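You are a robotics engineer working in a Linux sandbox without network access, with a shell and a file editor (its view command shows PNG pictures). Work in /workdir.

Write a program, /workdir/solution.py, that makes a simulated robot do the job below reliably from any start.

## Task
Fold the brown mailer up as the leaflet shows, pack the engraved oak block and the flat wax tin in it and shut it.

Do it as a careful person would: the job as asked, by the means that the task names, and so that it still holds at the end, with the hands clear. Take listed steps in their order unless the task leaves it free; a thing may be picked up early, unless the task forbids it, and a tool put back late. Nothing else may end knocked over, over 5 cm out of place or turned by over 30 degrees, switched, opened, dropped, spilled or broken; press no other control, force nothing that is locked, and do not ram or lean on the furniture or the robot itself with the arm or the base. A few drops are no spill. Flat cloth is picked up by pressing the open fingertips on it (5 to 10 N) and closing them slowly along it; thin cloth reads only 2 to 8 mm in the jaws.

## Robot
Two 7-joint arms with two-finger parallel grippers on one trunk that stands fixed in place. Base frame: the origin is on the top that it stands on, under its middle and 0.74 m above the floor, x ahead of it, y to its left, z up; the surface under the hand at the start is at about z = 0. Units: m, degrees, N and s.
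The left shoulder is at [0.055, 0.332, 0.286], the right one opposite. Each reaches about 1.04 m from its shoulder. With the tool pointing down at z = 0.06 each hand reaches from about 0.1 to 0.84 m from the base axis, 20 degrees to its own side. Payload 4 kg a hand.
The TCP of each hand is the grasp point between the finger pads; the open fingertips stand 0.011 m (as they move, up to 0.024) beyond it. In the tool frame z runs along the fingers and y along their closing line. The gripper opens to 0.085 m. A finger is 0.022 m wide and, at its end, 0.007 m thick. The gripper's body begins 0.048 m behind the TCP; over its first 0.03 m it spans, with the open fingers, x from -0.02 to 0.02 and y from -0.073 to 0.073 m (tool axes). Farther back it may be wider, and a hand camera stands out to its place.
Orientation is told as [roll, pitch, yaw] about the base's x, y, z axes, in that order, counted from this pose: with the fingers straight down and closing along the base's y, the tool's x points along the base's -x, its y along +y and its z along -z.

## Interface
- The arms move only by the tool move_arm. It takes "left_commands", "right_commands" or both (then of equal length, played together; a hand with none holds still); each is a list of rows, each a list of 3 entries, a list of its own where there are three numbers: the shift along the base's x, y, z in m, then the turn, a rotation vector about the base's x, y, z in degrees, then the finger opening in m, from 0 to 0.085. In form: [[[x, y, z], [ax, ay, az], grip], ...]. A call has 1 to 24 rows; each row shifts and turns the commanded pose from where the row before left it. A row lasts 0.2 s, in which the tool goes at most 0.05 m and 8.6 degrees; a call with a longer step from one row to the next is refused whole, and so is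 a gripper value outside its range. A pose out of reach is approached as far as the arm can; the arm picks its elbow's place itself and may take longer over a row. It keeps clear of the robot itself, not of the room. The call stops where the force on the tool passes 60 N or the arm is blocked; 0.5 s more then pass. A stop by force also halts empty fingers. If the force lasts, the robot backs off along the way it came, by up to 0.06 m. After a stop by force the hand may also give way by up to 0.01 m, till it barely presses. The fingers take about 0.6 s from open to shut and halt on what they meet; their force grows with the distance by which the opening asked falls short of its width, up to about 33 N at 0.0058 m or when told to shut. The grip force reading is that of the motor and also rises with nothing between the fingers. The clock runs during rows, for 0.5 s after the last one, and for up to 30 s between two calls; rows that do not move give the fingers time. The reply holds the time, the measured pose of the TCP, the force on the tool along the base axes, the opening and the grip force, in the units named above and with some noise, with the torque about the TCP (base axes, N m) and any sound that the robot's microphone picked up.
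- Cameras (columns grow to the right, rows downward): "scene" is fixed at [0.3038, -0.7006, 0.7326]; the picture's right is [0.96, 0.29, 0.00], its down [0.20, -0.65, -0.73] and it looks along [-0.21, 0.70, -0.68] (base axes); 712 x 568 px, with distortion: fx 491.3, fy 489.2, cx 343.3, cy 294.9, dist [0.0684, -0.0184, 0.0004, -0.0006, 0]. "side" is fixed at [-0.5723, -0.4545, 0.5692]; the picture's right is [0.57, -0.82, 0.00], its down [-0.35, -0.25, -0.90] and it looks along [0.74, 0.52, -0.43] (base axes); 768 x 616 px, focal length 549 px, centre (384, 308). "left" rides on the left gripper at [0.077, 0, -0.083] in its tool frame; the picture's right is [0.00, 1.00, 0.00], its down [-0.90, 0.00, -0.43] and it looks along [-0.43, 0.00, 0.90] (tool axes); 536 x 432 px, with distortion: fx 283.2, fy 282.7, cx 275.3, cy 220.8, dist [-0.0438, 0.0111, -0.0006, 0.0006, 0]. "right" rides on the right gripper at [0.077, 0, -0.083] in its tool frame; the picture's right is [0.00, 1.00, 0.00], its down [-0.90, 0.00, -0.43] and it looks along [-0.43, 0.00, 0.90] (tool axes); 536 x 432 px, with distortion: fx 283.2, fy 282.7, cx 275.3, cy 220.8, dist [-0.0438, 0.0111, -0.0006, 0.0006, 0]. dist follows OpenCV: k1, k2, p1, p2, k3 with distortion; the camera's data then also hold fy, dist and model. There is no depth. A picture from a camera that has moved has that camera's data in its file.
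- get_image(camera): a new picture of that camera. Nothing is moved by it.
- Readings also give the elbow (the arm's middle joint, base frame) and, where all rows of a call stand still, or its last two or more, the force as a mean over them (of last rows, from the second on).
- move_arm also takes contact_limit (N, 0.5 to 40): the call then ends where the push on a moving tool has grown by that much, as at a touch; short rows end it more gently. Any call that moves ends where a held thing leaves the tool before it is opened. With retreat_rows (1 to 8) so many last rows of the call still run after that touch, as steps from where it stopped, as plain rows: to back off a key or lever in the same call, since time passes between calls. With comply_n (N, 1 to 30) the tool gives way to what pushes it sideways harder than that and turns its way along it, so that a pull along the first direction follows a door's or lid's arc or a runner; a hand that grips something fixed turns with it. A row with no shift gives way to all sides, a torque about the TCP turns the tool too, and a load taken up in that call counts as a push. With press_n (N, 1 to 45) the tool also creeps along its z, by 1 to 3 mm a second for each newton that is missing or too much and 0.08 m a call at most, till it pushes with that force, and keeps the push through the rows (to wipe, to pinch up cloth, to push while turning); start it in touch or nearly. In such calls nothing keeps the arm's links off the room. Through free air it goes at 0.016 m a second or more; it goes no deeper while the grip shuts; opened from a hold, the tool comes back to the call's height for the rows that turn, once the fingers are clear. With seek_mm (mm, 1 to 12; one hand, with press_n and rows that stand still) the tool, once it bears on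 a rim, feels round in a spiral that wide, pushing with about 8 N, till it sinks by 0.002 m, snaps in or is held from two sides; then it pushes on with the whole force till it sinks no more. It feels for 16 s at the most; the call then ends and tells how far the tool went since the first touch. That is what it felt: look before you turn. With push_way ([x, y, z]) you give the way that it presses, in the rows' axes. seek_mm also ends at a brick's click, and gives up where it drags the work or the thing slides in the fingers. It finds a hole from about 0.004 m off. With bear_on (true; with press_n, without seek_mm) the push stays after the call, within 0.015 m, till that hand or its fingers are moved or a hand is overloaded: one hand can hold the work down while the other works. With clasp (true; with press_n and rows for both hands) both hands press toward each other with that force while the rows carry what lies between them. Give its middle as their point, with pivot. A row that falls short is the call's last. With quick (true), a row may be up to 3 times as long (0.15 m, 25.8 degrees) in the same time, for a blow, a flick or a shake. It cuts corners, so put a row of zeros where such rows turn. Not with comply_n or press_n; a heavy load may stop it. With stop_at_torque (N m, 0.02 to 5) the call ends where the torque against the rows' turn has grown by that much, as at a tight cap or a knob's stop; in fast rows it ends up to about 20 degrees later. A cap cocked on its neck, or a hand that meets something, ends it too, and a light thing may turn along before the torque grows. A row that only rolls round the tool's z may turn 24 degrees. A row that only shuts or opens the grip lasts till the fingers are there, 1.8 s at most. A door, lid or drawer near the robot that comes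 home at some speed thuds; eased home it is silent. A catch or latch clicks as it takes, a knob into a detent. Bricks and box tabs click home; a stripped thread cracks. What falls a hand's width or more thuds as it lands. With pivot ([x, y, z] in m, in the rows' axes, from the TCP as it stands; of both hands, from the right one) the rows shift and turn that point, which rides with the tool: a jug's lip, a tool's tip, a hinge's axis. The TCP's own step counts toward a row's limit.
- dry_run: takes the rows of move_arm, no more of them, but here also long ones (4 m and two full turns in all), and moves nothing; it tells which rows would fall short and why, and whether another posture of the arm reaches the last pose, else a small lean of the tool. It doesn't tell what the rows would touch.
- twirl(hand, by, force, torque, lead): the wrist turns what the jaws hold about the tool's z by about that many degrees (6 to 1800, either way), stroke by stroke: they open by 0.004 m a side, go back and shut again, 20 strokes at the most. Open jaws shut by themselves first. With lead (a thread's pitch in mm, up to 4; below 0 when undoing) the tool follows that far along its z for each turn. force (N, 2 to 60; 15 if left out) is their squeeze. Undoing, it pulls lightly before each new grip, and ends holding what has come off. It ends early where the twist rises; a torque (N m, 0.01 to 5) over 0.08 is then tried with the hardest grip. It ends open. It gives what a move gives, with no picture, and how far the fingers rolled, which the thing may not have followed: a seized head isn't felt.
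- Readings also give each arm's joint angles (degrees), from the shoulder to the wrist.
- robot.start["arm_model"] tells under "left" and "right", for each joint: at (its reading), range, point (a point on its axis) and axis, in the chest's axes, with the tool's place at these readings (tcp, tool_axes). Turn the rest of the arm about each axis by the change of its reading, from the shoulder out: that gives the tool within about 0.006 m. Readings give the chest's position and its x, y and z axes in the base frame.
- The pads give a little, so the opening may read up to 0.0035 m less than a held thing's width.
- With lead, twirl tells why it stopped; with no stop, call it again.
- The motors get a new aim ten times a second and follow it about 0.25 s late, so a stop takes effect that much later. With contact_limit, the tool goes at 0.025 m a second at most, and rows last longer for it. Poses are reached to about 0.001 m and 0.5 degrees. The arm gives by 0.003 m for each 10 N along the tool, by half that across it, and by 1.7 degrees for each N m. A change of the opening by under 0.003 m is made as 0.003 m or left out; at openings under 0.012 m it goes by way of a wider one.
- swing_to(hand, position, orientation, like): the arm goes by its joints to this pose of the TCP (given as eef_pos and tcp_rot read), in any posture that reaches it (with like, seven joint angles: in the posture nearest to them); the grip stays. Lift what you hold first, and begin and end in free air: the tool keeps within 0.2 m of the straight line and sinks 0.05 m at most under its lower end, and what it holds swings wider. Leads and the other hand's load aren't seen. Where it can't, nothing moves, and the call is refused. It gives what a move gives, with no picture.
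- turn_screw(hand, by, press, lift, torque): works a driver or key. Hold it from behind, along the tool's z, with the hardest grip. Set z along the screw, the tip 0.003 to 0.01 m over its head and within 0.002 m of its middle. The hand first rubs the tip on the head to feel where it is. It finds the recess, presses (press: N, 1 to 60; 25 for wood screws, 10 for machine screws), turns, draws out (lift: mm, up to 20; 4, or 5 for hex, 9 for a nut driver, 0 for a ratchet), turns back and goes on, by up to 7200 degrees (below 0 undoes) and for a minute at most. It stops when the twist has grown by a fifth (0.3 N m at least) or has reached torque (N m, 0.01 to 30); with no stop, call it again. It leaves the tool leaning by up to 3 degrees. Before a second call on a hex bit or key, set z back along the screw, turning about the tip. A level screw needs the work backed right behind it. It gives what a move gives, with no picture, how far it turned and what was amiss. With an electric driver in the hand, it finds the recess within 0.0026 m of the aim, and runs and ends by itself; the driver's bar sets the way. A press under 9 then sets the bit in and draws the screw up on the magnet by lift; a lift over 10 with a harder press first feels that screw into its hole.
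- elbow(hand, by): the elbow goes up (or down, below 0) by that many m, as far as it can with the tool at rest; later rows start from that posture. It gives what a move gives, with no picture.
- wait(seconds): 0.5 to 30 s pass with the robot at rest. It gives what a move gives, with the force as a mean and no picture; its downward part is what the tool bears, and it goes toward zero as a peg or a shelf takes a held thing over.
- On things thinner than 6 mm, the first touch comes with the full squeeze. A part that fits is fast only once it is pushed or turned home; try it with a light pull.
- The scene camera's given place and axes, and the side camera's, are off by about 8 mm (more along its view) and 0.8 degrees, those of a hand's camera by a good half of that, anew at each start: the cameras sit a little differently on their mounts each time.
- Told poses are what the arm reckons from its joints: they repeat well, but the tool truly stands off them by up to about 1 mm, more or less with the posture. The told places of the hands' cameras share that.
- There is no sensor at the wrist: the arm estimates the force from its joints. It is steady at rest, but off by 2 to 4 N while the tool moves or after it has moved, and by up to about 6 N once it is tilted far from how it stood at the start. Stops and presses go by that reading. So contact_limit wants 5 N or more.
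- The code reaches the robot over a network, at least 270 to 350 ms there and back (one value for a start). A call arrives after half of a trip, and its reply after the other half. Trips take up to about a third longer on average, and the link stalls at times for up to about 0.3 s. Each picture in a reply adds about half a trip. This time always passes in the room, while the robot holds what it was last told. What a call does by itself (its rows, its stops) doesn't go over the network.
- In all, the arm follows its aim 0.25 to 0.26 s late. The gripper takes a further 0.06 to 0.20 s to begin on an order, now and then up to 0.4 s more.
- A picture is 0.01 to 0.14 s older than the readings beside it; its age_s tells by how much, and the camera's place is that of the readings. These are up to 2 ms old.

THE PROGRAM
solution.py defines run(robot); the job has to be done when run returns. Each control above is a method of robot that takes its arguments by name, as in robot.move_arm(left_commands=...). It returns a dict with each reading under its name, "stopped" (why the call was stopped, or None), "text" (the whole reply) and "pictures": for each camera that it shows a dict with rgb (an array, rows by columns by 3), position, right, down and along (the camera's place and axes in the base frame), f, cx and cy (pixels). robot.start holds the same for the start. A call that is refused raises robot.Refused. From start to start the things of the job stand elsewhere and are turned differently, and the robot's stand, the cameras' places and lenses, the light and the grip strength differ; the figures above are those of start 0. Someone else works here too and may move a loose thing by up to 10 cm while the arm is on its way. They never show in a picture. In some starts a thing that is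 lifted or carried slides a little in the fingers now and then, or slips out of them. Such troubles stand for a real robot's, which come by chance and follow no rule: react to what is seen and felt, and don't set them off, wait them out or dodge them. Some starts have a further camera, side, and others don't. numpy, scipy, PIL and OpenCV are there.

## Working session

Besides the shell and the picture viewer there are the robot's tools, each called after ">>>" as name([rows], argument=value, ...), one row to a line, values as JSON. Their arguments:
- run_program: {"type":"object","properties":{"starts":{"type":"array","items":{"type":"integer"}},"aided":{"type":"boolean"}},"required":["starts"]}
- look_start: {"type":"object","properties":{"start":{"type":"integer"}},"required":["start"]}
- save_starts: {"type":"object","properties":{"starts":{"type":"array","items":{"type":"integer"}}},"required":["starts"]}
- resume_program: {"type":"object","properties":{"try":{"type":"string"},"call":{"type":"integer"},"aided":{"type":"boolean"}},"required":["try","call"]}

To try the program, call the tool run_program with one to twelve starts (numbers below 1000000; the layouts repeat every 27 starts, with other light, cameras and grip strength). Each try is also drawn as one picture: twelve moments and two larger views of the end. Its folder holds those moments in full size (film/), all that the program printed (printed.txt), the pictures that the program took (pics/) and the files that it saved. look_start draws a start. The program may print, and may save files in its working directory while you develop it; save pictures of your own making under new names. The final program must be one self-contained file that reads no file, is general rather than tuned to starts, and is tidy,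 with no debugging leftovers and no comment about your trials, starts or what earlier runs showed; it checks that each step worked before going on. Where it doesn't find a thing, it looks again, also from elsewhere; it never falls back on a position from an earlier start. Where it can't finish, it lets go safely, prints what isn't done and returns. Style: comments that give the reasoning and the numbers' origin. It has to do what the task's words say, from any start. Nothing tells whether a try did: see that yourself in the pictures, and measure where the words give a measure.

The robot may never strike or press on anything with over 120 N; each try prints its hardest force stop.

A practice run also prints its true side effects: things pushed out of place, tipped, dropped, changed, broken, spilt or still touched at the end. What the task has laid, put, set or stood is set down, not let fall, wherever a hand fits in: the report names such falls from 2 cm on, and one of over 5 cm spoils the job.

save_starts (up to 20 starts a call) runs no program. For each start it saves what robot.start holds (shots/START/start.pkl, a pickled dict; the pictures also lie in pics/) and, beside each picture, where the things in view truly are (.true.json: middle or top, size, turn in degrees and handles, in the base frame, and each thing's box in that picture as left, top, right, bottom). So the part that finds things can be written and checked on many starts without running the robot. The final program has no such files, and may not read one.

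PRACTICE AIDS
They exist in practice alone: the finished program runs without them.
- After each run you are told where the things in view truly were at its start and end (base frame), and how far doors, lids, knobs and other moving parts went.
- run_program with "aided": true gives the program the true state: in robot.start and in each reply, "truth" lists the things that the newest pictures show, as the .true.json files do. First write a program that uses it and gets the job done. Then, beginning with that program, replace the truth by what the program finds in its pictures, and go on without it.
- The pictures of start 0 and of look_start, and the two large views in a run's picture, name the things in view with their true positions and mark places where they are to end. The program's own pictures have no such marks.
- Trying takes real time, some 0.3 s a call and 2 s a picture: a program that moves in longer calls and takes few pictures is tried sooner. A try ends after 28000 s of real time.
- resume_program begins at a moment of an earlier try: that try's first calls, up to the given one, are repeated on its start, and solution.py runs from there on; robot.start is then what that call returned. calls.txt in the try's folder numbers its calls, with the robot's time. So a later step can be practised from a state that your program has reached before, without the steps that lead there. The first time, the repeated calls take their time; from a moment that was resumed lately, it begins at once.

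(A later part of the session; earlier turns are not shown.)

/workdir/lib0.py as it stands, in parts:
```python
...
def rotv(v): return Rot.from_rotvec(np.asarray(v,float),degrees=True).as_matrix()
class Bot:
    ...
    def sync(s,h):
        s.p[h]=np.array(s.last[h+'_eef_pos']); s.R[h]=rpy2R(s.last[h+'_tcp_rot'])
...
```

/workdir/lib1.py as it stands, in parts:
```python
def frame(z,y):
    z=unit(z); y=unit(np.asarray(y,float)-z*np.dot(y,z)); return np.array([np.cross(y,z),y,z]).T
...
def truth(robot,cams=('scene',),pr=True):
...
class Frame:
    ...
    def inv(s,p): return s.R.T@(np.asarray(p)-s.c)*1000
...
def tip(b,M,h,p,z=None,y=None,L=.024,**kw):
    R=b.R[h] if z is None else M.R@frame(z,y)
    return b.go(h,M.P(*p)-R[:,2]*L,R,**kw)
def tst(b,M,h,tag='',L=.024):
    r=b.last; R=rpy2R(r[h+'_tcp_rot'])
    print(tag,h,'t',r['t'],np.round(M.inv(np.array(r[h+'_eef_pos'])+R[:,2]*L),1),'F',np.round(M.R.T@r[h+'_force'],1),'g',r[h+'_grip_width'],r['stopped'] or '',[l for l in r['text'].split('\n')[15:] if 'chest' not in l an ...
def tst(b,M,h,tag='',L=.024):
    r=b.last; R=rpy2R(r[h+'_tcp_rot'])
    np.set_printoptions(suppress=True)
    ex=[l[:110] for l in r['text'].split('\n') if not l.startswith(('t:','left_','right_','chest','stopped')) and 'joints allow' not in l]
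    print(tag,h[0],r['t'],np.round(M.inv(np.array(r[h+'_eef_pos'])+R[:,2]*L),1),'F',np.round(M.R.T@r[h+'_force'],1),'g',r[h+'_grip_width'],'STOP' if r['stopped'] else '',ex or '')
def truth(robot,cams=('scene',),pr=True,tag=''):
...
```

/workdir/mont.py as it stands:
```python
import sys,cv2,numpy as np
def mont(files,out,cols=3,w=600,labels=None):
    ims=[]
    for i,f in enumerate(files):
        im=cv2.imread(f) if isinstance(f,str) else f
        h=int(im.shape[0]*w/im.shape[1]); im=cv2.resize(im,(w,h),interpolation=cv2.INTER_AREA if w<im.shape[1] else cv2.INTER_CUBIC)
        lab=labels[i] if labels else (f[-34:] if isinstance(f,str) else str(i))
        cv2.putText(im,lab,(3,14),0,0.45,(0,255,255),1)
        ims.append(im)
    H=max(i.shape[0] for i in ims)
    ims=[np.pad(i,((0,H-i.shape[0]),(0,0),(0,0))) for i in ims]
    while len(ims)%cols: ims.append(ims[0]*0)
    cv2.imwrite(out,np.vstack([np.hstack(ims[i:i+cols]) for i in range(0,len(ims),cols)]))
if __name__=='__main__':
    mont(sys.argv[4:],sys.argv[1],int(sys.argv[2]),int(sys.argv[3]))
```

>>> resume_program(try="005_start18", call=9, aided=true)

```text
start 18: the program ran to its end; ended at 46 s after 18 calls; force stops 0; side effects: sample mailer is still touched; picture: runs/006_start18/film.png
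truly, at the start (base frame, m): brown mailer middle [0.213, 0.086, 0.002], turned -98.0 degrees; engraved oak block middle [0.358, 0.3, 0.01], turned 38.0 degrees; brown mailer inside top [0.217, 0.086, 0.003], turned -98.0 degrees; flat wax tin middle [0.078, -0.214, 0.01], turned -113.0 degrees; brown mailer right lid wing middle [0.384, -0.055, 0.002], turned to 0.0 degrees (shut 90.0, open 0.0); brown mailer tuck flap middle [0.489, 0.049, 0.002], turned to -0.0 degrees (shut 90.0, open 0.0); mailer leaflet middle [0.43, -0.322, 0.133], turned -99.0 degrees; brown mailer lid middle [0.4, 0.061, 0.002], turned to -0.0 degrees (shut 90.0, open 0.0); brown mailer right back ear middle [0.289, -0.053, 0.002], turned to 0.0 degrees (shut 90.0, open 0.0); brown mailer back wall middle [0.307, 0.074, 0.002], turned to -0.0 degrees (shut 90.0, open 0.0); brown mailer right outer wall middle [0.194, -0.049, 0.002], turned to 0.0 degrees (shut 90.0, open 0.0); brown mailer right wall top middle [0.189, -0.086, 0.002], turned to 0.0 degrees (shut 90.0, open 0.0); brown mailer left lid wing middle [0.416, 0.177, 0.002], turned to 0.0 degrees (shut 90.0, open 0.0); brown mailer right inner wall middle [0.185, -0.122, 0.002], turned to 0.0 degrees (shut 90.0, open 0.0); brown mailer left inner wall middle [0.241, 0.295, 0.002], turned to 0.0 degrees (shut 90.0, open 0.0); brown mailer left back ear middle [0.323, 0.2, 0.002], turned to 0.0 degrees (shut 90.0, open 0.0)
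truly, at the end (base frame, m): brown mailer middle [0.214, 0.086, 0.002], turned -97.0 degrees; engraved oak block middle [0.358, 0.3, 0.01], turned 38.0 degrees; brown mailer inside top [0.218, 0.085, 0.003], turned -97.0 degrees; flat wax tin middle [0.078, -0.214, 0.01], turned -113.0 degrees; brown mailer front wall middle [0.12, 0.098, 0.002], turned to 0.0 degrees (shut 90.0, open 0.0); brown mailer left outer wall middle [0.231, 0.222, 0.002], turned to 0.0 degrees (shut 90.0, open 0.0); brown mailer left back ear middle [0.323, 0.201, 0.002], turned to 0.0 degrees (shut 90.0, open 0.0); brown mailer back wall middle [0.309, 0.074, 0.002], turned to 0.0 degrees (shut 90.0, open 0.0); brown mailer left wall top middle [0.236, 0.258, 0.002], turned to -0.0 degrees (shut 90.0, open 0.0); brown mailer right front ear middle [0.106, -0.029, 0.002], turned to 0.0 degrees (shut 90.0, open 0.0); brown mailer left inner wall middle [0.24, 0.294, 0.002], turned to -0.0 degrees (shut 90.0, open 0.0); brown mailer left front ear middle [0.137, 0.224, 0.002], turned to 0.0 degrees (shut 90.0, open 0.0); brown mailer left lid wing middle [0.416, 0.179, 0.002], turned to 0.0 degrees (shut 90.0, open 0.0); brown mailer lid middle [0.401, 0.063, 0.002], turned to -0.0 degrees (shut 90.0, open 0.0); brown mailer right outer wall middle [0.198, -0.05, 0.002], turned to -0.0 degrees (shut 90.0, open 0.0); brown mailer right back ear middle [0.292, -0.052, 0.002], turned to 0.0 degrees (shut 90.0, open 0.0)
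truly, parts that move: brown mailer right lid wing turns from 90 (shut) to 0 (open) degrees: 0 at the start, 0 to 0 on the way, -0 at the end; brown mailer tuck flap turns from 90 (shut) to 0 (open) degrees: -0 at the start, -0 to -0 on the way, -0 at the end; brown mailer lid turns from 90 (shut) to 0 (open) degrees: -0 at the start, -0 to -0 on the way, -0 at the end; brown mailer right back ear turns from 90 (shut) to 0 (open) degrees: 0 at the start, 0 to 0 on the way, 0 at the end; brown mailer back wall turns from 90 (shut) to 0 (open) degrees: -0 at the start, -0 to -0 on the way, 0 at the end; brown mailer right outer wall turns from 90 (shut) to 0 (open) degrees: 0 at the start, 0 to 0 on the way, -0 at the end; brown mailer right wall top turns from 90 (shut) to 0 (open) degrees: 0 at the start, 0 to 0 on the way, 0 at the end; brown mailer left lid wing turns from 90 (shut) to 0 (open) degrees: 0 at the start, 0 to 0 on the way, 0 at the end
 l 18.1 [35.1 75.1  6. ] F [-1.8 -0.9 12.8] g 0.0  
 r 19.1 [-144.9  -19.8    1.1] F [-0.  -0.5  0.5] g 0.0  
 r 20.6 [-138.8  -20.3    0.9] F [-0.2  0.2 -1. ] g 0.0 STOP 
 r 21.6 [-138.4  -19.6    0.7] F [-0.1 -0.  -0.9] g 0.0  
 r 23.0 [-137.2  -19.8    5.3] F [-0.1 -0.2 -1.5] g 0.0  
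TRUTH  ([0.214, 0.086, 0.002], -97.0, 0) {}
 r 25.2 [-135.2  -19.4   14.9] F [-0.1 -0.4 -1.8] g 0.0  
TRUTH  ([0.214, 0.086, 0.002], -97.0, 0) {}
 r 27.5 [-118.9  -19.2   15. ] F [-1.3  0.4 -0.8] g 0.0  
TRUTH  ([0.214, 0.086, 0.002], -97.0, 0) {}
 r 29.5 [-133.4  -19.7   14.7] F [ 0.4 -0.  -0.2] g 0.0  
TRUTH  ([0.214, 0.086, 0.002], -97.0, 0) {}
 r 32.3 [-74.9 -19.7  29.9] F [-1.7  0.5 -1.6] g 0.0  
TRUTH  ([0.214, 0.086, 0.002], -97.0, 0) {}
 r 34.4 [-140.5  -19.4   29.4] F [-0.1  0.8 -0.7] g 0.0  
TRUTH  ([0.214, 0.086, 0.002], -97.0, 0) {}
TRUTH  ([0.214, 0.086, 0.002], -97.0, 0) {}
```

```bash
cd /workdir; cat lib0.py lib1.py > solution.py; cat >> solution.py <<'E'
def run(robot):
    b=Bot(robot)
    M=Frame((.213,.086),-8)
    T=lambda *a,**k:(tip(b,M,*a,**k),tst(b,M,a[0]))
    T('left',(35.2,75.1,20))
    T('left',(45,-10,20),[-.35,-.3,-1],[0,1,0])
    T('left',(45,-10,0),contact_limit=8)
    z=M.inv(b.p['left']+b.R['left'][:,2]*.024)[2]
    T('left',(45,-10,z-6))
    T('right',(-145,-20,0))
    T('right',(-136.5,-20,0),step=.002)
    T('right',(-135,-20,6),step=.002)
    th=truth(robot,('right',))
    u=-135
    T('right',(u+3,-20,15),step=.003)
    truth(robot,('right',))
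    T('right',(u+20,-20,15),step=.005)
    truth(robot,('right',))
    T('right',(u+5,-20,15),step=.005)
    truth(robot,('right',))
    T('right',(-74,-20,30),step=.01)
    truth(robot,('right',))
    T('right',(-140,-20,30),step=.02)
    truth(robot,('right',))
    robot.wait(seconds=10)
    truth(robot,('right',))
E
```

```text
(no output)
```

>>> resume_program(try="005_start18", call=9, aided=true)

```text
start 18: the program ran to its end; ended at 51 s after 20 calls; force stops 0; side effects: sample mailer is still touched; picture: runs/007_start18/film.png
truly, at the start (base frame, m): brown mailer middle [0.213, 0.086, 0.002], turned -98.0 degrees; engraved oak block middle [0.358, 0.3, 0.01], turned 38.0 degrees; brown mailer inside top [0.217, 0.086, 0.003], turned -98.0 degrees; flat wax tin middle [0.078, -0.214, 0.01], turned -113.0 degrees; brown mailer right lid wing middle [0.384, -0.055, 0.002], turned to 0.0 degrees (shut 90.0, open 0.0); brown mailer tuck flap middle [0.489, 0.049, 0.002], turned to -0.0 degrees (shut 90.0, open 0.0); mailer leaflet middle [0.43, -0.322, 0.133], turned -99.0 degrees; brown mailer lid middle [0.4, 0.061, 0.002], turned to -0.0 degrees (shut 90.0, open 0.0); brown mailer right back ear middle [0.289, -0.053, 0.002], turned to 0.0 degrees (shut 90.0, open 0.0); brown mailer back wall middle [0.307, 0.074, 0.002], turned to -0.0 degrees (shut 90.0, open 0.0); brown mailer right outer wall middle [0.194, -0.049, 0.002], turned to 0.0 degrees (shut 90.0, open 0.0); brown mailer right wall top middle [0.189, -0.086, 0.002], turned to 0.0 degrees (shut 90.0, open 0.0); brown mailer left lid wing middle [0.416, 0.177, 0.002], turned to 0.0 degrees (shut 90.0, open 0.0); brown mailer right inner wall middle [0.185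, -0.122, 0.002], turned to 0.0 degrees (shut 90.0, open 0.0); brown mailer left inner wall middle [0.241, 0.295, 0.002], turned to 0.0 degrees (shut 90.0, open 0.0); brown mailer left back ear middle [0.323, 0.2, 0.002], turned to 0.0 degrees (shut 90.0, open 0.0)
truly, at the end (base frame, m): brown mailer middle [0.226, 0.085, 0.002], turned -98.0 degrees; engraved oak block middle [0.367, 0.3, 0.01], turned 39.0 degrees; brown mailer inside top [0.23, 0.085, 0.003], turned -98.0 degrees; flat wax tin middle [0.078, -0.214, 0.01], turned -113.0 degrees; brown mailer back wall middle [0.32, 0.072, 0.002], turned to 0.0 degrees (shut 90.0, open 0.0); brown mailer front wall middle [0.132, 0.098, 0.002], turned to 0.0 degrees (shut 90.0, open 0.0); brown mailer right front ear middle [0.116, -0.029, 0.002], turned to 0.0 degrees (shut 90.0, open 0.0); brown mailer right back ear middle [0.302, -0.054, 0.002], turned to 0.1 degrees (shut 90.0, open 0.0); brown mailer right outer wall middle [0.208, -0.051, 0.002], turned to 0.2 degrees (shut 90.0, open 0.0); brown mailer left back ear middle [0.335, 0.199, 0.002], turned to 0.0 degrees (shut 90.0, open 0.0); brown mailer lid middle [0.412, 0.06, 0.002], turned to -0.0 degrees (shut 90.0, open 0.0); brown mailer left outer wall middle [0.244, 0.221, 0.002], turned to 0.2 degrees (shut 90.0, open 0.0); brown mailer left front ear middle [0.15, 0.224, 0.002], turned to 0.0 degrees (shut 90.0, open 0.0); brown mailer right wall top middle [0.203, -0.087, 0.002], turned to -0.0 degrees (shut 90.0, open 0.0); brown mailer right lid wing middle [0.398, -0.056, 0.002], turned to 0.0 degrees (shut 90.0, open 0.0); brown mailer left wall top middle [0.249, 0.257, 0.002], turned to -0.0 degrees (shut 90.0, open 0.0)
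truly, parts that move: brown mailer right lid wing turns from 90 (shut) to 0 (open) degrees: 0 at the start, 0 to 0 on the way, 0 at the end; brown mailer tuck flap turns from 90 (shut) to 0 (open) degrees: -0 at the start, -0 to -0 on the way, -0 at the end; brown mailer lid turns from 90 (shut) to 0 (open) degrees: -0 at the start, -0 to -0 on the way, -0 at the end; brown mailer right back ear turns from 90 (shut) to 0 (open) degrees: 0 at the start, 0 to 0.1 on the way, 0.1 at the end; brown mailer back wall turns from 90 (shut) to 0 (open) degrees: -0 at the start, -0 to 3.5 on the way, 0 at the end; brown mailer right outer wall turns from 90 (shut) to 0 (open) degrees: 0 at the start, 0 to 0.6 on the way, 0.2 at the end; brown mailer right wall top turns from 90 (shut) to 0 (open) degrees: 0 at the start, 0 to 0 on the way, -0 at the end; brown mailer left lid wing turns from 90 (shut) to 0 (open) degrees: 0 at the start, 0 to 0 on the way, 0 at the end
 l 18.1 [35.2 75.6 19.7] F [-0.9 -0.7  0.9] g 0.0  
 l 21.4 [ 45.1 -10.8  20.4] F [-1.2  1.1  0.8] g 0.0  
 l 23.2 [ 45.7 -10.5   7.2] F [ 1.8 -0.   3. ] g 0.0 STOP 
 l 24.2 [ 45.6 -10.5   6.5] F [ 0.3  2.2 15.8] g 0.0  
 r 25.2 [-144.7  -19.7   -0.3] F [ 0.3 -0.6  1.1] g 0.0  
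 r 27.1 [-139.5  -20.6   -0.1] F [-5.6 -1.   0.4] g 0.0  
 r 28.7 [-139.1  -20.3    6. ] F [-6.3 -0.2 -1.9] g 0.0  
TRUTH  ([0.213, 0.086, 0.003], -98.0, 1) {'back wall': 1.2, 'front wall': 1.8}
 r 30.8 [-137.   -20.3   15.3] F [-8.1 -0.6 -1.7] g 0.0  
TRUTH  ([0.214, 0.086, 0.005], -98.0, 3) {'back wall': 3.5, 'front wall': 3.2}
 r 32.9 [-123.8  -20.5   15.3] F [-14.1  -1.6  -1.1] g 0.0  
TRUTH  ([0.227, 0.085, 0.004], -97.0, 2) {'front wall': 6.6, 'back wall': 2.2, 'right outer wall': 0.6, 'left outer wall': 0.6}
 r 34.7 [-129.9  -20.    15.7] F [ 0.2  1.2 -0.8] g 0.0  
TRUTH  ([0.226, 0.085, 0.002], -98.0, 0) {}
 r 37.1 [-74.7 -20.5  30.5] F [-0.8 -0.  -2.7] g 0.0  
TRUTH  ([0.226, 0.085, 0.002], -98.0, 0) {}
 r 39.2 [-140.2  -19.9   30.3] F [-0.4  0.2 -0.6] g 0.0  
TRUTH  ([0.226, 0.085, 0.002], -98.0, 0) {}
TRUTH  ([0.226, 0.085, 0.002], -98.0, 0) {}
```

```bash
cd /workdir; cat >> lib1.py <<'E'
def path(b,M,h,pts,L=.024,step=.012,astep=6,g=None,**kw):
    # pts: list of (p) or (p,z,y)
    rows=[];p0=b.p[h];R0_=b.R[h];g=b.g[h] if g is None else g
    for q in pts:
        if np.ndim(q[0])==0: R=R0_;t=q
        else: t=q[0];R=M.R@frame(q[1],q[2])
        t1=M.P(*t); t0=p0+R0_[:,2]*L
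        rv=Rot.from_matrix(R@R0_.T).as_rotvec(degrees=True)
        n=int(max(1,np.ceil(np.linalg.norm(t1-t0)/step),np.ceil(np.linalg.norm(rv)/astep)))
        Rs=R0_
        for i in range(1,n+1):
            Ri=rotv(rv*i/n)@Rs; p=t0+(t1-t0)*i/n-Ri[:,2]*L
            rows.append([list(p-p0),list(rv/n),g]); p0=p
        R0_=R
    for i in range(0,len(rows),24):
        b.last=b.r.move_arm(**{h+'_commands':rows[i:i+24]},**kw)
        if b.last['stopped']:
            b.sync(h); b.g[h]=g; return b.last
    b.p[h],b.R[h],b.g[h]=p0,R0_,g
sind=lambda a:np.sin(np.radians(a))
cosd=lambda a:np.cos(np.radians(a))
E
cat lib0.py lib1.py > solution.py; cat >> solution.py <<'E'
def run(robot):
    b=Bot(robot)
    M=Frame((.213,.086),-8)
    T=lambda *a,**k:(tip(b,M,*a,**k),tst(b,M,a[0]))
    P=lambda *a,**k:(path(b,M,*a,**k),tst(b,M,a[0]))
    T('left',(35.2,75.1,20))
    T('left',(-5,-10,20),[-.6,-.3,-1],[0,1,0])
    T('left',(-5,-10,0),contact_limit=8)
    z=M.inv(b.p['left']+b.R['left'][:,2]*.024)[2]
    T('left',(-5,-10,z-6))
    T('right',(-145,-20,0))
    T('right',(-136.5,-20,0),step=.002)
    arc=lambda a,r=64.1:(-61.4-11-r*cosd(a),-20,r*sind(a))
    P('right',[arc(a) for a in range(3,31,3)])
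    th=truth(robot,('right',))
    P('right',[arc(a) for a in range(33,46,3)])
    truth(robot,('right',))
    P('right',[arc(50,60),arc(55,55),arc(60,50)])
    truth(robot,('right',))
    T('right',(-150,-20,43),step=.02)
    truth(robot,('right',))
    robot.wait(seconds=10)
    truth(robot,('right',))
E
```

```text
(no output)
```

>>> resume_program(try="005_start18", call=9, aided=true)

```text
start 18: the program ran to its end; ended at 48 s after 16 calls; force stops 0; side effects: sample mailer is still touched; picture: runs/008_start18/film.png
truly, at the start (base frame, m): brown mailer middle [0.213, 0.086, 0.002], turned -98.0 degrees; engraved oak block middle [0.358, 0.3, 0.01], turned 38.0 degrees; brown mailer inside top [0.217, 0.086, 0.003], turned -98.0 degrees; flat wax tin middle [0.078, -0.214, 0.01], turned -113.0 degrees; brown mailer right lid wing middle [0.384, -0.055, 0.002], turned to 0.0 degrees (shut 90.0, open 0.0); brown mailer tuck flap middle [0.489, 0.049, 0.002], turned to -0.0 degrees (shut 90.0, open 0.0); mailer leaflet middle [0.43, -0.322, 0.133], turned -99.0 degrees; brown mailer lid middle [0.4, 0.061, 0.002], turned to -0.0 degrees (shut 90.0, open 0.0); brown mailer right back ear middle [0.289, -0.053, 0.002], turned to 0.0 degrees (shut 90.0, open 0.0); brown mailer back wall middle [0.307, 0.074, 0.002], turned to -0.0 degrees (shut 90.0, open 0.0); brown mailer right outer wall middle [0.194, -0.049, 0.002], turned to 0.0 degrees (shut 90.0, open 0.0); brown mailer right wall top middle [0.189, -0.086, 0.002], turned to 0.0 degrees (shut 90.0, open 0.0); brown mailer left lid wing middle [0.416, 0.177, 0.002], turned to 0.0 degrees (shut 90.0, open 0.0); brown mailer right inner wall middle [0.185, -0.122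, 0.002], turned to 0.0 degrees (shut 90.0, open 0.0); brown mailer left inner wall middle [0.241, 0.295, 0.002], turned to 0.0 degrees (shut 90.0, open 0.0); brown mailer left back ear middle [0.323, 0.2, 0.002], turned to 0.0 degrees (shut 90.0, open 0.0)
truly, at the end (base frame, m): brown mailer middle [0.213, 0.086, 0.002], turned -98.0 degrees; engraved oak block middle [0.358, 0.3, 0.01], turned 38.0 degrees; brown mailer inside top [0.217, 0.086, 0.003], turned -98.0 degrees; flat wax tin middle [0.078, -0.214, 0.01], turned -113.0 degrees; brown mailer front wall middle [0.119, 0.099, 0.002], turned to 0.1 degrees (shut 90.0, open 0.0); brown mailer back wall middle [0.307, 0.074, 0.002], turned to 0.0 degrees (shut 90.0, open 0.0); brown mailer right outer wall middle [0.195, -0.049, 0.002], turned to 0.0 degrees (shut 90.0, open 0.0); brown mailer right front ear middle [0.103, -0.027, 0.002], turned to 0.0 degrees (shut 90.0, open 0.0); brown mailer left outer wall middle [0.231, 0.222, 0.002], turned to 0.0 degrees (shut 90.0, open 0.0); brown mailer right back ear middle [0.289, -0.053, 0.002], turned to 0.0 degrees (shut 90.0, open 0.0); brown mailer left back ear middle [0.323, 0.2, 0.002], turned to 0.0 degrees (shut 90.0, open 0.0); brown mailer left front ear middle [0.137, 0.225, 0.002], turned to 0.0 degrees (shut 90.0, open 0.0); brown mailer right wall top middle [0.19, -0.086, 0.002], turned to -0.0 degrees (shut 90.0, open 0.0); brown mailer left wall top middle [0.236, 0.259, 0.002], turned to -0.0 degrees (shut 90.0, open 0.0); brown mailer lid middle [0.4, 0.061, 0.002], turned to -0.0 degrees (shut 90.0, open 0.0); brown mailer right inner wall middle [0.185, -0.122, 0.002], turned to -0.0 degrees (shut 90.0, open 0.0)
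truly, parts that move: brown mailer right lid wing turns from 90 (shut) to 0 (open) degrees: 0 at the start, 0 to 0 on the way, 0 at the end; brown mailer tuck flap turns from 90 (shut) to 0 (open) degrees: -0 at the start, -0 to -0 on the way, -0 at the end; brown mailer lid turns from 90 (shut) to 0 (open) degrees: -0 at the start, -0 to -0 on the way, -0 at the end; brown mailer right back ear turns from 90 (shut) to 0 (open) degrees: 0 at the start, 0 to 0 on the way, 0 at the end; brown mailer back wall turns from 90 (shut) to 0 (open) degrees: -0 at the start, -0 to -0 on the way, 0 at the end; brown mailer right outer wall turns from 90 (shut) to 0 (open) degrees: 0 at the start, 0 to 0 on the way, 0 at the end; brown mailer right wall top turns from 90 (shut) to 0 (open) degrees: 0 at the start, 0 to 0 on the way, -0 at the end; brown mailer left lid wing turns from 90 (shut) to 0 (open) degrees: 0 at the start, 0 to 0 on the way, 0 at the end
 l 18.1 [35.2 75.6 19.7] F [-0.9 -0.7  0.9] g 0.0  
 l 21.5 [ -4.6 -10.2  19.4] F [-0.7  1.9  0.7] g 0.0  
 l 23.2 [-5.1 -9.9  9.1] F [ 2.  -1.5  2.7] g 0.0 STOP 
 l 24.2 [ -5.1 -10.    8.4] F [-0.1  1.4 15.9] g 0.0  
 r 25.2 [-144.7  -19.8   -0.3] F [ 0.3 -0.6  1.1] g 0.0  
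 r 27.1 [-139.5  -20.4   -0.1] F [-5.8 -1.2  0.4] g 0.0  
 r 29.9 [-128.1  -19.3   32.4] F [-0.1 -0.3 -0.6] g 0.0  
TRUTH  ([0.213, 0.086, 0.002], -98.0, 0) {}
 r 32.2 [-117.5  -20.1   45.6] F [-0.9  0.5 -2.4] g 0.0  
TRUTH  ([0.213, 0.086, 0.002], -98.0, 0) {}
 r 34.1 [-97.  -19.7  43.3] F [-0.7  0.7 -0.7] g 0.0  
TRUTH  ([0.213, 0.086, 0.002], -98.0, 0) {}
 r 35.9 [-150.   -19.8   43.1] F [ 0.7 -0.3 -0.4] g 0.0  
TRUTH  ([0.213, 0.086, 0.002], -98.0, 0) {}
TRUTH  ([0.213, 0.086, 0.002], -98.0, 0) {}
```

```bash
cd /workdir; cat lib0.py lib1.py > solution.py; cat >> solution.py <<'E'
def run(robot):
    b=Bot(robot)
    M=Frame((.213,.086),-8)
    T=lambda *a,**k:(tip(b,M,*a,**k),tst(b,M,a[0]))
    P=lambda *a,**k:(path(b,M,*a,**k),tst(b,M,a[0]))
    T('left',(35.2,75.1,20))
    T('left',(-5,-10,20),[-.6,-.3,-1],[0,1,0])
    T('left',(-5,-10,0),contact_limit=8)
    z=M.inv(b.p['left']+b.R['left'][:,2]*.024)[2]
    T('left',(-5,-10,z-8))
    T('right',(-145,-20,-.5))
    T('right',(-135.5,-20,-.5),step=.002)
    arc=lambda a,r=63.1:(-61.4-11-r*cosd(a),-20,-.5+r*sind(a))
    for a in range(4,41,4):
        P('right',[arc(a-2),arc(a)])
        th=truth(robot,('right',))
    P('right',[arc(45,61),arc(50,59),arc(55,55),arc(60,50)])
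    truth(robot,('right',))
    T('right',(-150,-20,43),step=.02)
    truth(robot,('right',))
E
```

```text
(no output)
```

>>> resume_program(try="005_start18", call=9, aided=true)

```text
start 18: the program ran to its end; ended at 48 s after 30 calls; force stops 0; side effects: sample mailer is still touched; picture: runs/009_start18/film.png
truly, at the start (base frame, m): brown mailer middle [0.213, 0.086, 0.002], turned -98.0 degrees; engraved oak block middle [0.358, 0.3, 0.01], turned 38.0 degrees; brown mailer inside top [0.217, 0.086, 0.003], turned -98.0 degrees; flat wax tin middle [0.078, -0.214, 0.01], turned -113.0 degrees; brown mailer right lid wing middle [0.384, -0.055, 0.002], turned to 0.0 degrees (shut 90.0, open 0.0); brown mailer tuck flap middle [0.489, 0.049, 0.002], turned to -0.0 degrees (shut 90.0, open 0.0); mailer leaflet middle [0.43, -0.322, 0.133], turned -99.0 degrees; brown mailer lid middle [0.4, 0.061, 0.002], turned to -0.0 degrees (shut 90.0, open 0.0); brown mailer right back ear middle [0.289, -0.053, 0.002], turned to 0.0 degrees (shut 90.0, open 0.0); brown mailer back wall middle [0.307, 0.074, 0.002], turned to -0.0 degrees (shut 90.0, open 0.0); brown mailer right outer wall middle [0.194, -0.049, 0.002], turned to 0.0 degrees (shut 90.0, open 0.0); brown mailer right wall top middle [0.189, -0.086, 0.002], turned to 0.0 degrees (shut 90.0, open 0.0); brown mailer left lid wing middle [0.416, 0.177, 0.002], turned to 0.0 degrees (shut 90.0, open 0.0); brown mailer right inner wall middle [0.185, -0.122, 0.002], turned to 0.0 degrees (shut 90.0, open 0.0); brown mailer left inner wall middle [0.241, 0.295, 0.002], turned to 0.0 degrees (shut 90.0, open 0.0); brown mailer left back ear middle [0.323, 0.2, 0.002],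 turned to 0.0 degrees (shut 90.0, open 0.0)
truly, at the end (base frame, m): brown mailer middle [0.213, 0.086, 0.002], turned -98.0 degrees; engraved oak block middle [0.358, 0.3, 0.01], turned 38.0 degrees; brown mailer inside top [0.217, 0.086, 0.003], turned -98.0 degrees; flat wax tin middle [0.078, -0.214, 0.01], turned -113.0 degrees; brown mailer front wall middle [0.119, 0.099, 0.002], turned to 0.1 degrees (shut 90.0, open 0.0); brown mailer back wall middle [0.308, 0.074, 0.002], turned to 0.0 degrees (shut 90.0, open 0.0); brown mailer right outer wall middle [0.195, -0.05, 0.002], turned to 0.0 degrees (shut 90.0, open 0.0); brown mailer right front ear middle [0.104, -0.028, 0.002], turned to 0.0 degrees (shut 90.0, open 0.0); brown mailer left outer wall middle [0.231, 0.222, 0.002], turned to 0.0 degrees (shut 90.0, open 0.0); brown mailer right back ear middle [0.289, -0.053, 0.002], turned to 0.0 degrees (shut 90.0, open 0.0); brown mailer left back ear middle [0.323, 0.2, 0.002], turned to 0.0 degrees (shut 90.0, open 0.0); brown mailer left front ear middle [0.137, 0.225, 0.002], turned to 0.0 degrees (shut 90.0, open 0.0); brown mailer right wall top middle [0.19, -0.086, 0.002], turned to -0.0 degrees (shut 90.0, open 0.0); brown mailer left wall top middle [0.236, 0.258, 0.002], turned to -0.0 degrees (shut 90.0, open 0.0); brown mailer lid middle [0.4, 0.061, 0.002], turned to -0.0 degrees (shut 90.0, open 0.0); brown mailer right inner wall middle [0.186, -0.122, 0.002], turned to -0.0 degrees (shut 90.0, open 0.0)
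truly, parts that move: brown mailer right lid wing turns from 90 (shut) to 0 (open) degrees: 0 at the start, 0 to 0 on the way, 0 at the end; brown mailer tuck flap turns from 90 (shut) to 0 (open) degrees: -0 at the start, -0 to -0 on the way, -0 at the end; brown mailer lid turns from 90 (shut) to 0 (open) degrees: -0 at the start, -0 to -0 on the way, -0 at the end; brown mailer right back ear turns from 90 (shut) to 0 (open) degrees: 0 at the start, 0 to 0 on the way, 0 at the end; brown mailer back wall turns from 90 (shut) to 0 (open) degrees: -0 at the start, -0 to -0 on the way, 0 at the end; brown mailer right outer wall turns from 90 (shut) to 0 (open) degrees: 0 at the start, 0 to 0 on the way, 0 at the end; brown mailer right wall top turns from 90 (shut) to 0 (open) degrees: 0 at the start, 0 to 0 on the way, -0 at the end; brown mailer left lid wing turns from 90 (shut) to 0 (open) degrees: 0 at the start, 0 to 0 on the way, 0 at the end
 l 18.1 [35.2 75.6 19.7] F [-0.9 -0.7  0.9] g 0.0  
 l 21.5 [ -4.8 -10.3  19.2] F [-0.5  1.7  0.7] g 0.0  
 l 23.2 [ -5.1 -10.2   9.2] F [ 1.9 -0.8  2.9] g 0.0 STOP 
 l 24.2 [ -5.1 -10.1   8.2] F [-0.4  3.5 21.8] g 0.0  
 r 25.2 [-144.7  -19.7   -0.3] F [ 0.3 -0.6  1. ] g 0.0  
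 r 27.1 [-139.4  -19.9    0.2] F [-8.3  0.7 -0.4] g 0.0  
 r 28.3 [-139.4  -19.7    3.5] F [-5.9  0.8 -1.9] g 0.0  
TRUTH  ([0.213, 0.086, 0.002], -98.0, 0) {'front wall': 3.1}
 r 30.1 [-139.   -19.7    7.6] F [-6.   0.5 -3. ] g 0.0  
TRUTH  ([0.213, 0.086, 0.002], -98.0, 0) {'front wall': 6.7}
 r 31.8 [-138.   -20.3   12.3] F [-7.1  0.9 -3.8] g 0.0  
TRUTH  ([0.213, 0.086, 0.002], -98.0, 0) {'front wall': 10.3}
 r 33.5 [-137.   -20.7   15.9] F [-7.6 -0.4 -3.5] g 0.0  
TRUTH  ([0.213, 0.086, 0.002], -98.0, 0) {'front wall': 12.1}
 r 35.2 [-131.6  -20.4   22. ] F [-0.5  1.1 -0.8] g 0.0  
TRUTH  ([0.213, 0.086, 0.002], -98.0, 0) {}
 r 36.9 [-130.1  -20.3   25.2] F [-0.   0.2 -1.7] g 0.0  
TRUTH  ([0.213, 0.086, 0.002], -98.0, 0) {}
 r 38.6 [-128.7  -20.5   29.1] F [-0.5  0.6 -2.2] g 0.0  
TRUTH  ([0.213, 0.086, 0.002], -98.0, 0) {}
 r 40.3 [-125.9  -20.7   33.3] F [-0.6  1.  -2.2] g 0.0  
TRUTH  ([0.213, 0.086, 0.002], -98.0, 0) {}
 r 42.0 [-123.5  -20.5   37. ] F [-0.7  0.7 -1.9] g 0.0  
TRUTH  ([0.213, 0.086, 0.002], -98.0, 0) {}
 r 43.7 [-120.9  -20.5   40.2] F [ 0.5  0.8 -1.7] g 0.0  
TRUTH  ([0.213, 0.086, 0.002], -98.0, 0) {}
 r 45.8 [-97.2 -20.2  42.7] F [-0.8 -0.1 -0.1] g 0.0  
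TRUTH  ([0.213, 0.086, 0.002], -98.0, 0) {}
 r 47.7 [-150.1  -20.3   43.1] F [ 0.8  0.7 -1. ] g 0.0  
TRUTH  ([0.213, 0.086, 0.002], -98.0, 0) {}
```

```bash
cd /workdir; cat lib0.py lib1.py > solution.py; cat >> solution.py <<'E'
def run(robot):
    b=Bot(robot)
    M=Frame((.213,.086),-8)
    T=lambda *a,**k:(tip(b,M,*a,**k),tst(b,M,a[0]))
    P=lambda *a,**k:(path(b,M,*a,**k),tst(b,M,a[0]))
    T('left',(35.2,75.1,20))
    T('left',(10,-20,20),[-.6,-.3,-1],[0,1,0])
    T('left',(10,-20,0),contact_limit=8)
    z=M.inv(b.p['left']+b.R['left'][:,2]*.024)[2]
    T('left',(10,-20,z-12))
    T('right',(-145,-20,10))
    # inner pad, opening 85, leaning 12 deg
    zz=np.array([sind(12),0,-cosd(12)])
    R=frame(zz,[-1,0,0])
    off=R[:,1]*42.5+R[:,2]*11
    def at(u,z): return np.array([u,-20,z])-off
    T('right',at(-140,25),zz,[-1,0,0],L=0,g=.085)
    T('right',at(-135,-5),L=0,contact_limit=5)
    z0=(M.inv(b.p['right'])+off)[2]; print(z0)
    T('right',at(-124,z0-.3),L=0,step=.002)
    arc=lambda a,r=62.6:at(-61.4-r*cosd(a),z0-.3+r*sind(a))
    for a in range(4,41,4):
        P('right',[arc(a-2),arc(a)],L=0)
        th=truth(robot,('right',))
        if a>8 and th['brown mailer front wall']['now']<1: break
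    T('right',at(-150,43),step=.02,L=0)
    truth(robot,('right',))
E
```

```text
(no output)
```

>>> resume_program(try="005_start18", call=9, aided=true)

```text
start 18: the program ran to its end; ended at 40 s after 16 calls; force stops 0; side effects: sample mailer is still touched; picture: runs/010_start18/film.png
truly, at the start (base frame, m): brown mailer middle [0.213, 0.086, 0.002], turned -98.0 degrees; engraved oak block middle [0.358, 0.3, 0.01], turned 38.0 degrees; brown mailer inside top [0.217, 0.086, 0.003], turned -98.0 degrees; flat wax tin middle [0.078, -0.214, 0.01], turned -113.0 degrees; brown mailer right lid wing middle [0.384, -0.055, 0.002], turned to 0.0 degrees (shut 90.0, open 0.0); brown mailer tuck flap middle [0.489, 0.049, 0.002], turned to -0.0 degrees (shut 90.0, open 0.0); mailer leaflet middle [0.43, -0.322, 0.133], turned -99.0 degrees; brown mailer lid middle [0.4, 0.061, 0.002], turned to -0.0 degrees (shut 90.0, open 0.0); brown mailer right back ear middle [0.289, -0.053, 0.002], turned to 0.0 degrees (shut 90.0, open 0.0); brown mailer back wall middle [0.307, 0.074, 0.002], turned to -0.0 degrees (shut 90.0, open 0.0); brown mailer right outer wall middle [0.194, -0.049, 0.002], turned to 0.0 degrees (shut 90.0, open 0.0); brown mailer right wall top middle [0.189, -0.086, 0.002], turned to 0.0 degrees (shut 90.0, open 0.0); brown mailer left lid wing middle [0.416, 0.177, 0.002], turned to 0.0 degrees (shut 90.0, open 0.0); brown mailer right inner wall middle [0.185, -0.122, 0.002], turned to 0.0 degrees (shut 90.0, open 0.0); brown mailer left inner wall middle [0.241, 0.295, 0.002], turned to 0.0 degrees (shut 90.0, open 0.0); brown mailer left back ear middle [0.323, 0.2, 0.002], turned to 0.0 degrees (shut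 90.0, open 0.0)
truly, at the end (base frame, m): brown mailer middle [0.216, 0.086, 0.002], turned -98.0 degrees; engraved oak block middle [0.358, 0.3, 0.01], turned 38.0 degrees; brown mailer inside top [0.22, 0.085, 0.003], turned -98.0 degrees; flat wax tin middle [0.078, -0.214, 0.01], turned -113.0 degrees; brown mailer front wall middle [0.122, 0.098, 0.002], turned to 0.6 degrees (shut 90.0, open 0.0); brown mailer back wall middle [0.31, 0.073, 0.002], turned to 0.0 degrees (shut 90.0, open 0.0); brown mailer right front ear middle [0.106, -0.028, 0.002], turned to 0.0 degrees (shut 90.0, open 0.0); brown mailer right outer wall middle [0.197, -0.05, 0.002], turned to 0.0 degrees (shut 90.0, open 0.0); brown mailer right back ear middle [0.292, -0.053, 0.002], turned to 0.0 degrees (shut 90.0, open 0.0); brown mailer left outer wall middle [0.234, 0.222, 0.002], turned to 0.0 degrees (shut 90.0, open 0.0); brown mailer left front ear middle [0.14, 0.225, 0.002], turned to 0.0 degrees (shut 90.0, open 0.0); brown mailer left back ear middle [0.326, 0.2, 0.002], turned to 0.0 degrees (shut 90.0, open 0.0); brown mailer right wall top middle [0.193, -0.087, 0.002], turned to -0.0 degrees (shut 90.0, open 0.0); brown mailer lid middle [0.403, 0.061, 0.002], turned to -0.0 degrees (shut 90.0, open 0.0); brown mailer left wall top middle [0.239, 0.258, 0.002], turned to -0.0 degrees (shut 90.0, open 0.0); brown mailer right inner wall middle [0.188, -0.122, 0.002], turned to -0.0 degrees (shut 90.0, open 0.0)
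truly, parts that move: brown mailer right lid wing turns from 90 (shut) to 0 (open) degrees: 0 at the start, 0 to 0 on the way, 0 at the end; brown mailer tuck flap turns from 90 (shut) to 0 (open) degrees: -0 at the start, -0 to -0 on the way, -0 at the end; brown mailer lid turns from 90 (shut) to 0 (open) degrees: -0 at the start, -0 to -0 on the way, -0 at the end; brown mailer right back ear turns from 90 (shut) to 0 (open) degrees: 0 at the start, 0 to 0 on the way, 0 at the end; brown mailer back wall turns from 90 (shut) to 0 (open) degrees: -0 at the start, -0 to 0.6 on the way, 0 at the end; brown mailer right outer wall turns from 90 (shut) to 0 (open) degrees: 0 at the start, 0 to 0 on the way, 0 at the end; brown mailer right wall top turns from 90 (shut) to 0 (open) degrees: 0 at the start, 0 to 0 on the way, -0 at the end; brown mailer left lid wing turns from 90 (shut) to 0 (open) degrees: 0 at the start, 0 to 0 on the way, 0 at the end
 l 18.1 [35.2 75.6 19.7] F [-0.9 -0.7  0.9] g 0.0  
 l 21.5 [  9.9 -20.5  19.3] F [-0.3  0.4  0.3] g 0.0  
 l 23.2 [  9.7 -20.2   9. ] F [ 0.5 -0.   3.8] g 0.0 STOP 
 l 24.2 [  9.7 -20.1   8.2] F [-1.5  4.5 32.4] g 0.0  
 r 25.3 [-144.8  -20.4   10. ] F [ 0.2 -0.1 -0.1] g 0.0  
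 r 28.8 [-95.4 -19.7  21.3] F [-0.1 -0.3 -0.3] g 0.0851  
 r 31.1 [-91.  -20.5  -3.2] F [ 0.2 -0.1 -1.9] g 0.0851 STOP 
0.7041295321733578
 r 33.0 [-82.6 -19.   -3.4] F [-5.  -0.   1.2] g 0.0851  
 r 34.3 [-80.4 -19.6  -0.5] F [-3.5  0.2 -2.5] g 0.0851  
TRUTH  ([0.216, 0.086, 0.002], -98.0, 0) {'front wall': 2.2}
 r 35.9 [-79.9 -19.4   3.4] F [-2.9 -0.6 -3.1] g 0.0851  
TRUTH  ([0.216, 0.086, 0.002], -98.0, 1) {'front wall': 4.2, 'back wall': 0.6}
 r 37.6 [-78.  -19.1   8.5] F [-0.8 -0.1 -2.4] g 0.0851  
TRUTH  ([0.216, 0.086, 0.002], -98.0, 0) {'front wall': 0.6}
 r 39.5 [-106.1  -18.6   38.9] F [-0.4 -1.  -1.4] g 0.0851  
TRUTH  ([0.216, 0.086, 0.002], -98.0, 0) {'front wall': 0.6}
```

```bash
cd /workdir; ls runs/010_start18/film runs/010_start18/pics; python3 mont.py v/a.png 3 600 $(ls runs/010_start18/pics/*right.png | tail -4 | head -3) $(ls runs/010_start18/film/* | tail -5 | head -3)
```

```text
runs/010_start18/film:
00_16s.png
01_16s.png
02_21s.png
03_21s.png
04_29s.png
05_29s.png
06_34s.png
07_34s.png
08_39s.png
09_39s.png
10_40s.png
11_40s.png

runs/010_start18/pics:
026_right.json
026_right.png
028_right.json
028_right.png
030_right.json
030_right.png
033_right.json
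033_right.png
```

View /workdir/v/a.png

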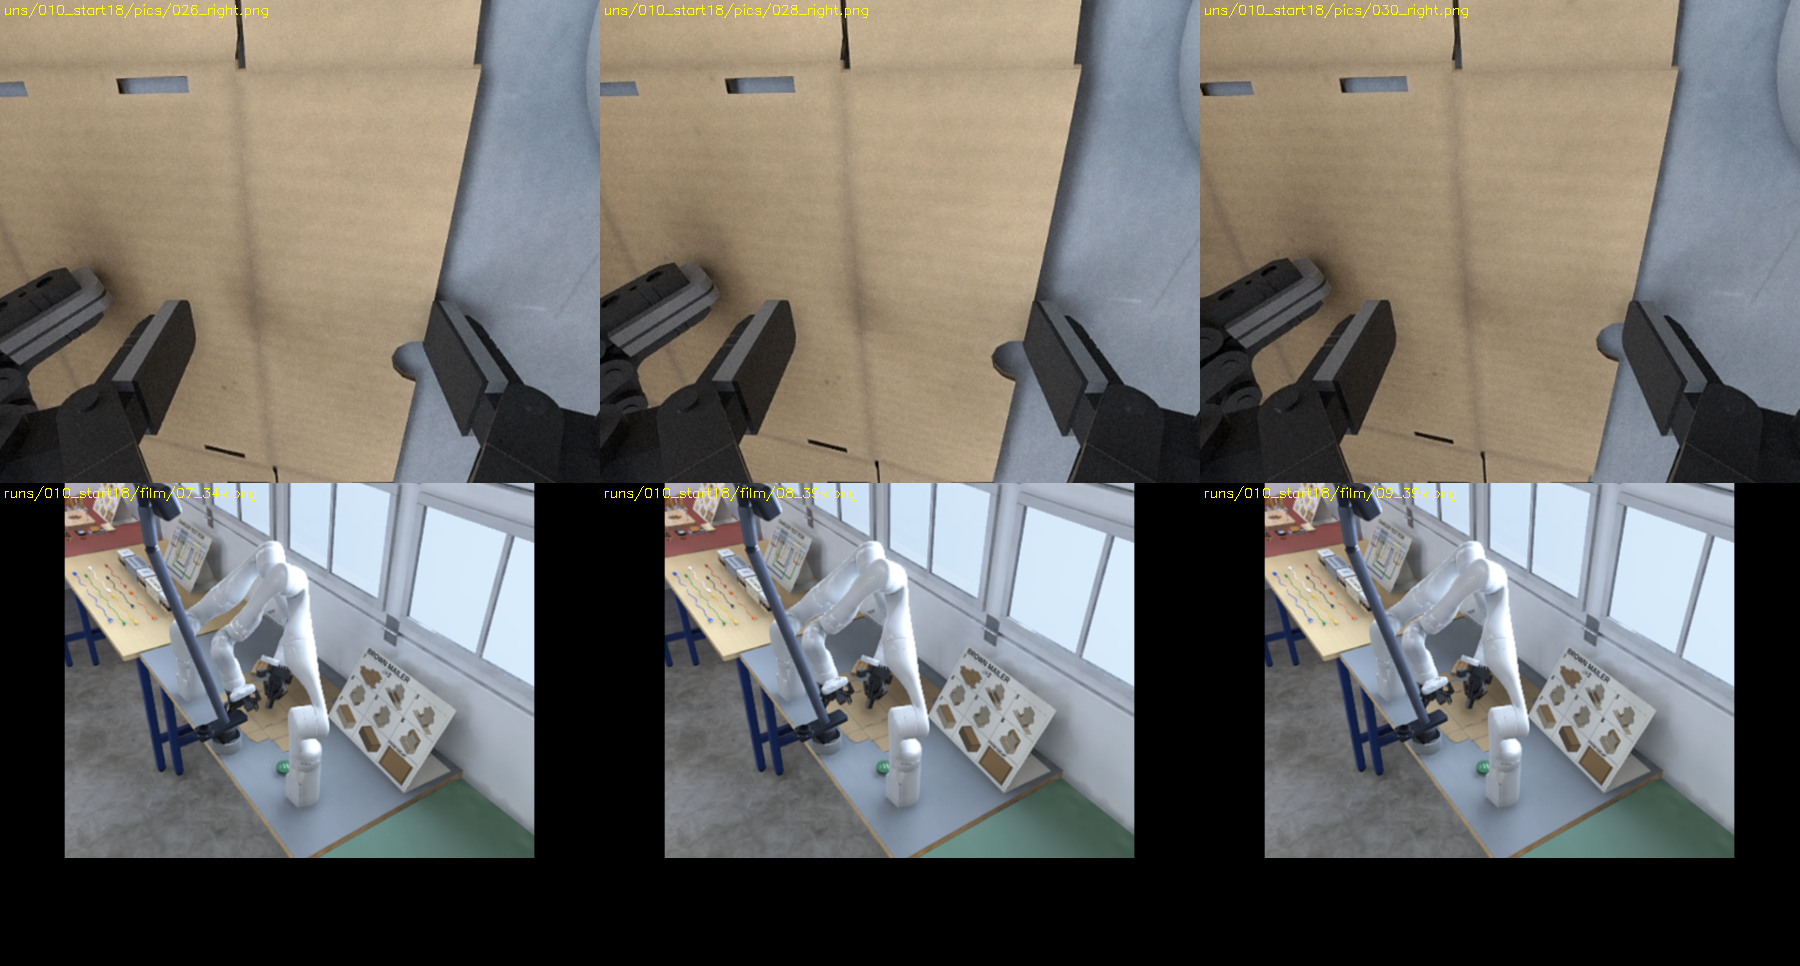

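```bash
cd /workdir; cat lib0.py lib1.py > solution.py; cat >> solution.py <<'E'
def run(robot):
    b=Bot(robot)
    M=Frame((.213,.086),-8)
    T=lambda *a,**k:(tip(b,M,*a,**k),tst(b,M,a[0]))
    P=lambda *a,**k:(path(b,M,*a,**k),tst(b,M,a[0]))
    T('left',(35.2,75.1,20))
    T('left',(-5,-20,20),[-.6,-.3,-1],[0,1,0])
    T('left',(-5,-20,0),contact_limit=8)
    z=M.inv(b.p['left']+b.R['left'][:,2]*.024)[2]
    T('left',(-5,-20,z-12))
    truth(robot,('left',))
    T('right',(-145,-20,-1.5))
    T('right',(-132.5,-20,-1.5),step=.002)
    tst(b,M,'left')
    arc=lambda a,r=60.1:(-61.4-11-r*cosd(a),-20,-1.5+r*sind(a))
    for a in range(5,41,5):
        P('right',[arc(a-2.5),arc(a)])
        tst(b,M,'left')
        th=truth(robot,('right',))
        if a>8 and th['brown mailer front wall']['now']<a/3: return
    P('right',[arc(45,58),arc(50,56),arc(55,53),arc(60,50)])
    truth(robot,('right',))
    T('right',(-150,-20,43),step=.02)
    truth(robot,('right',))
E
```

```text
(no output)
```

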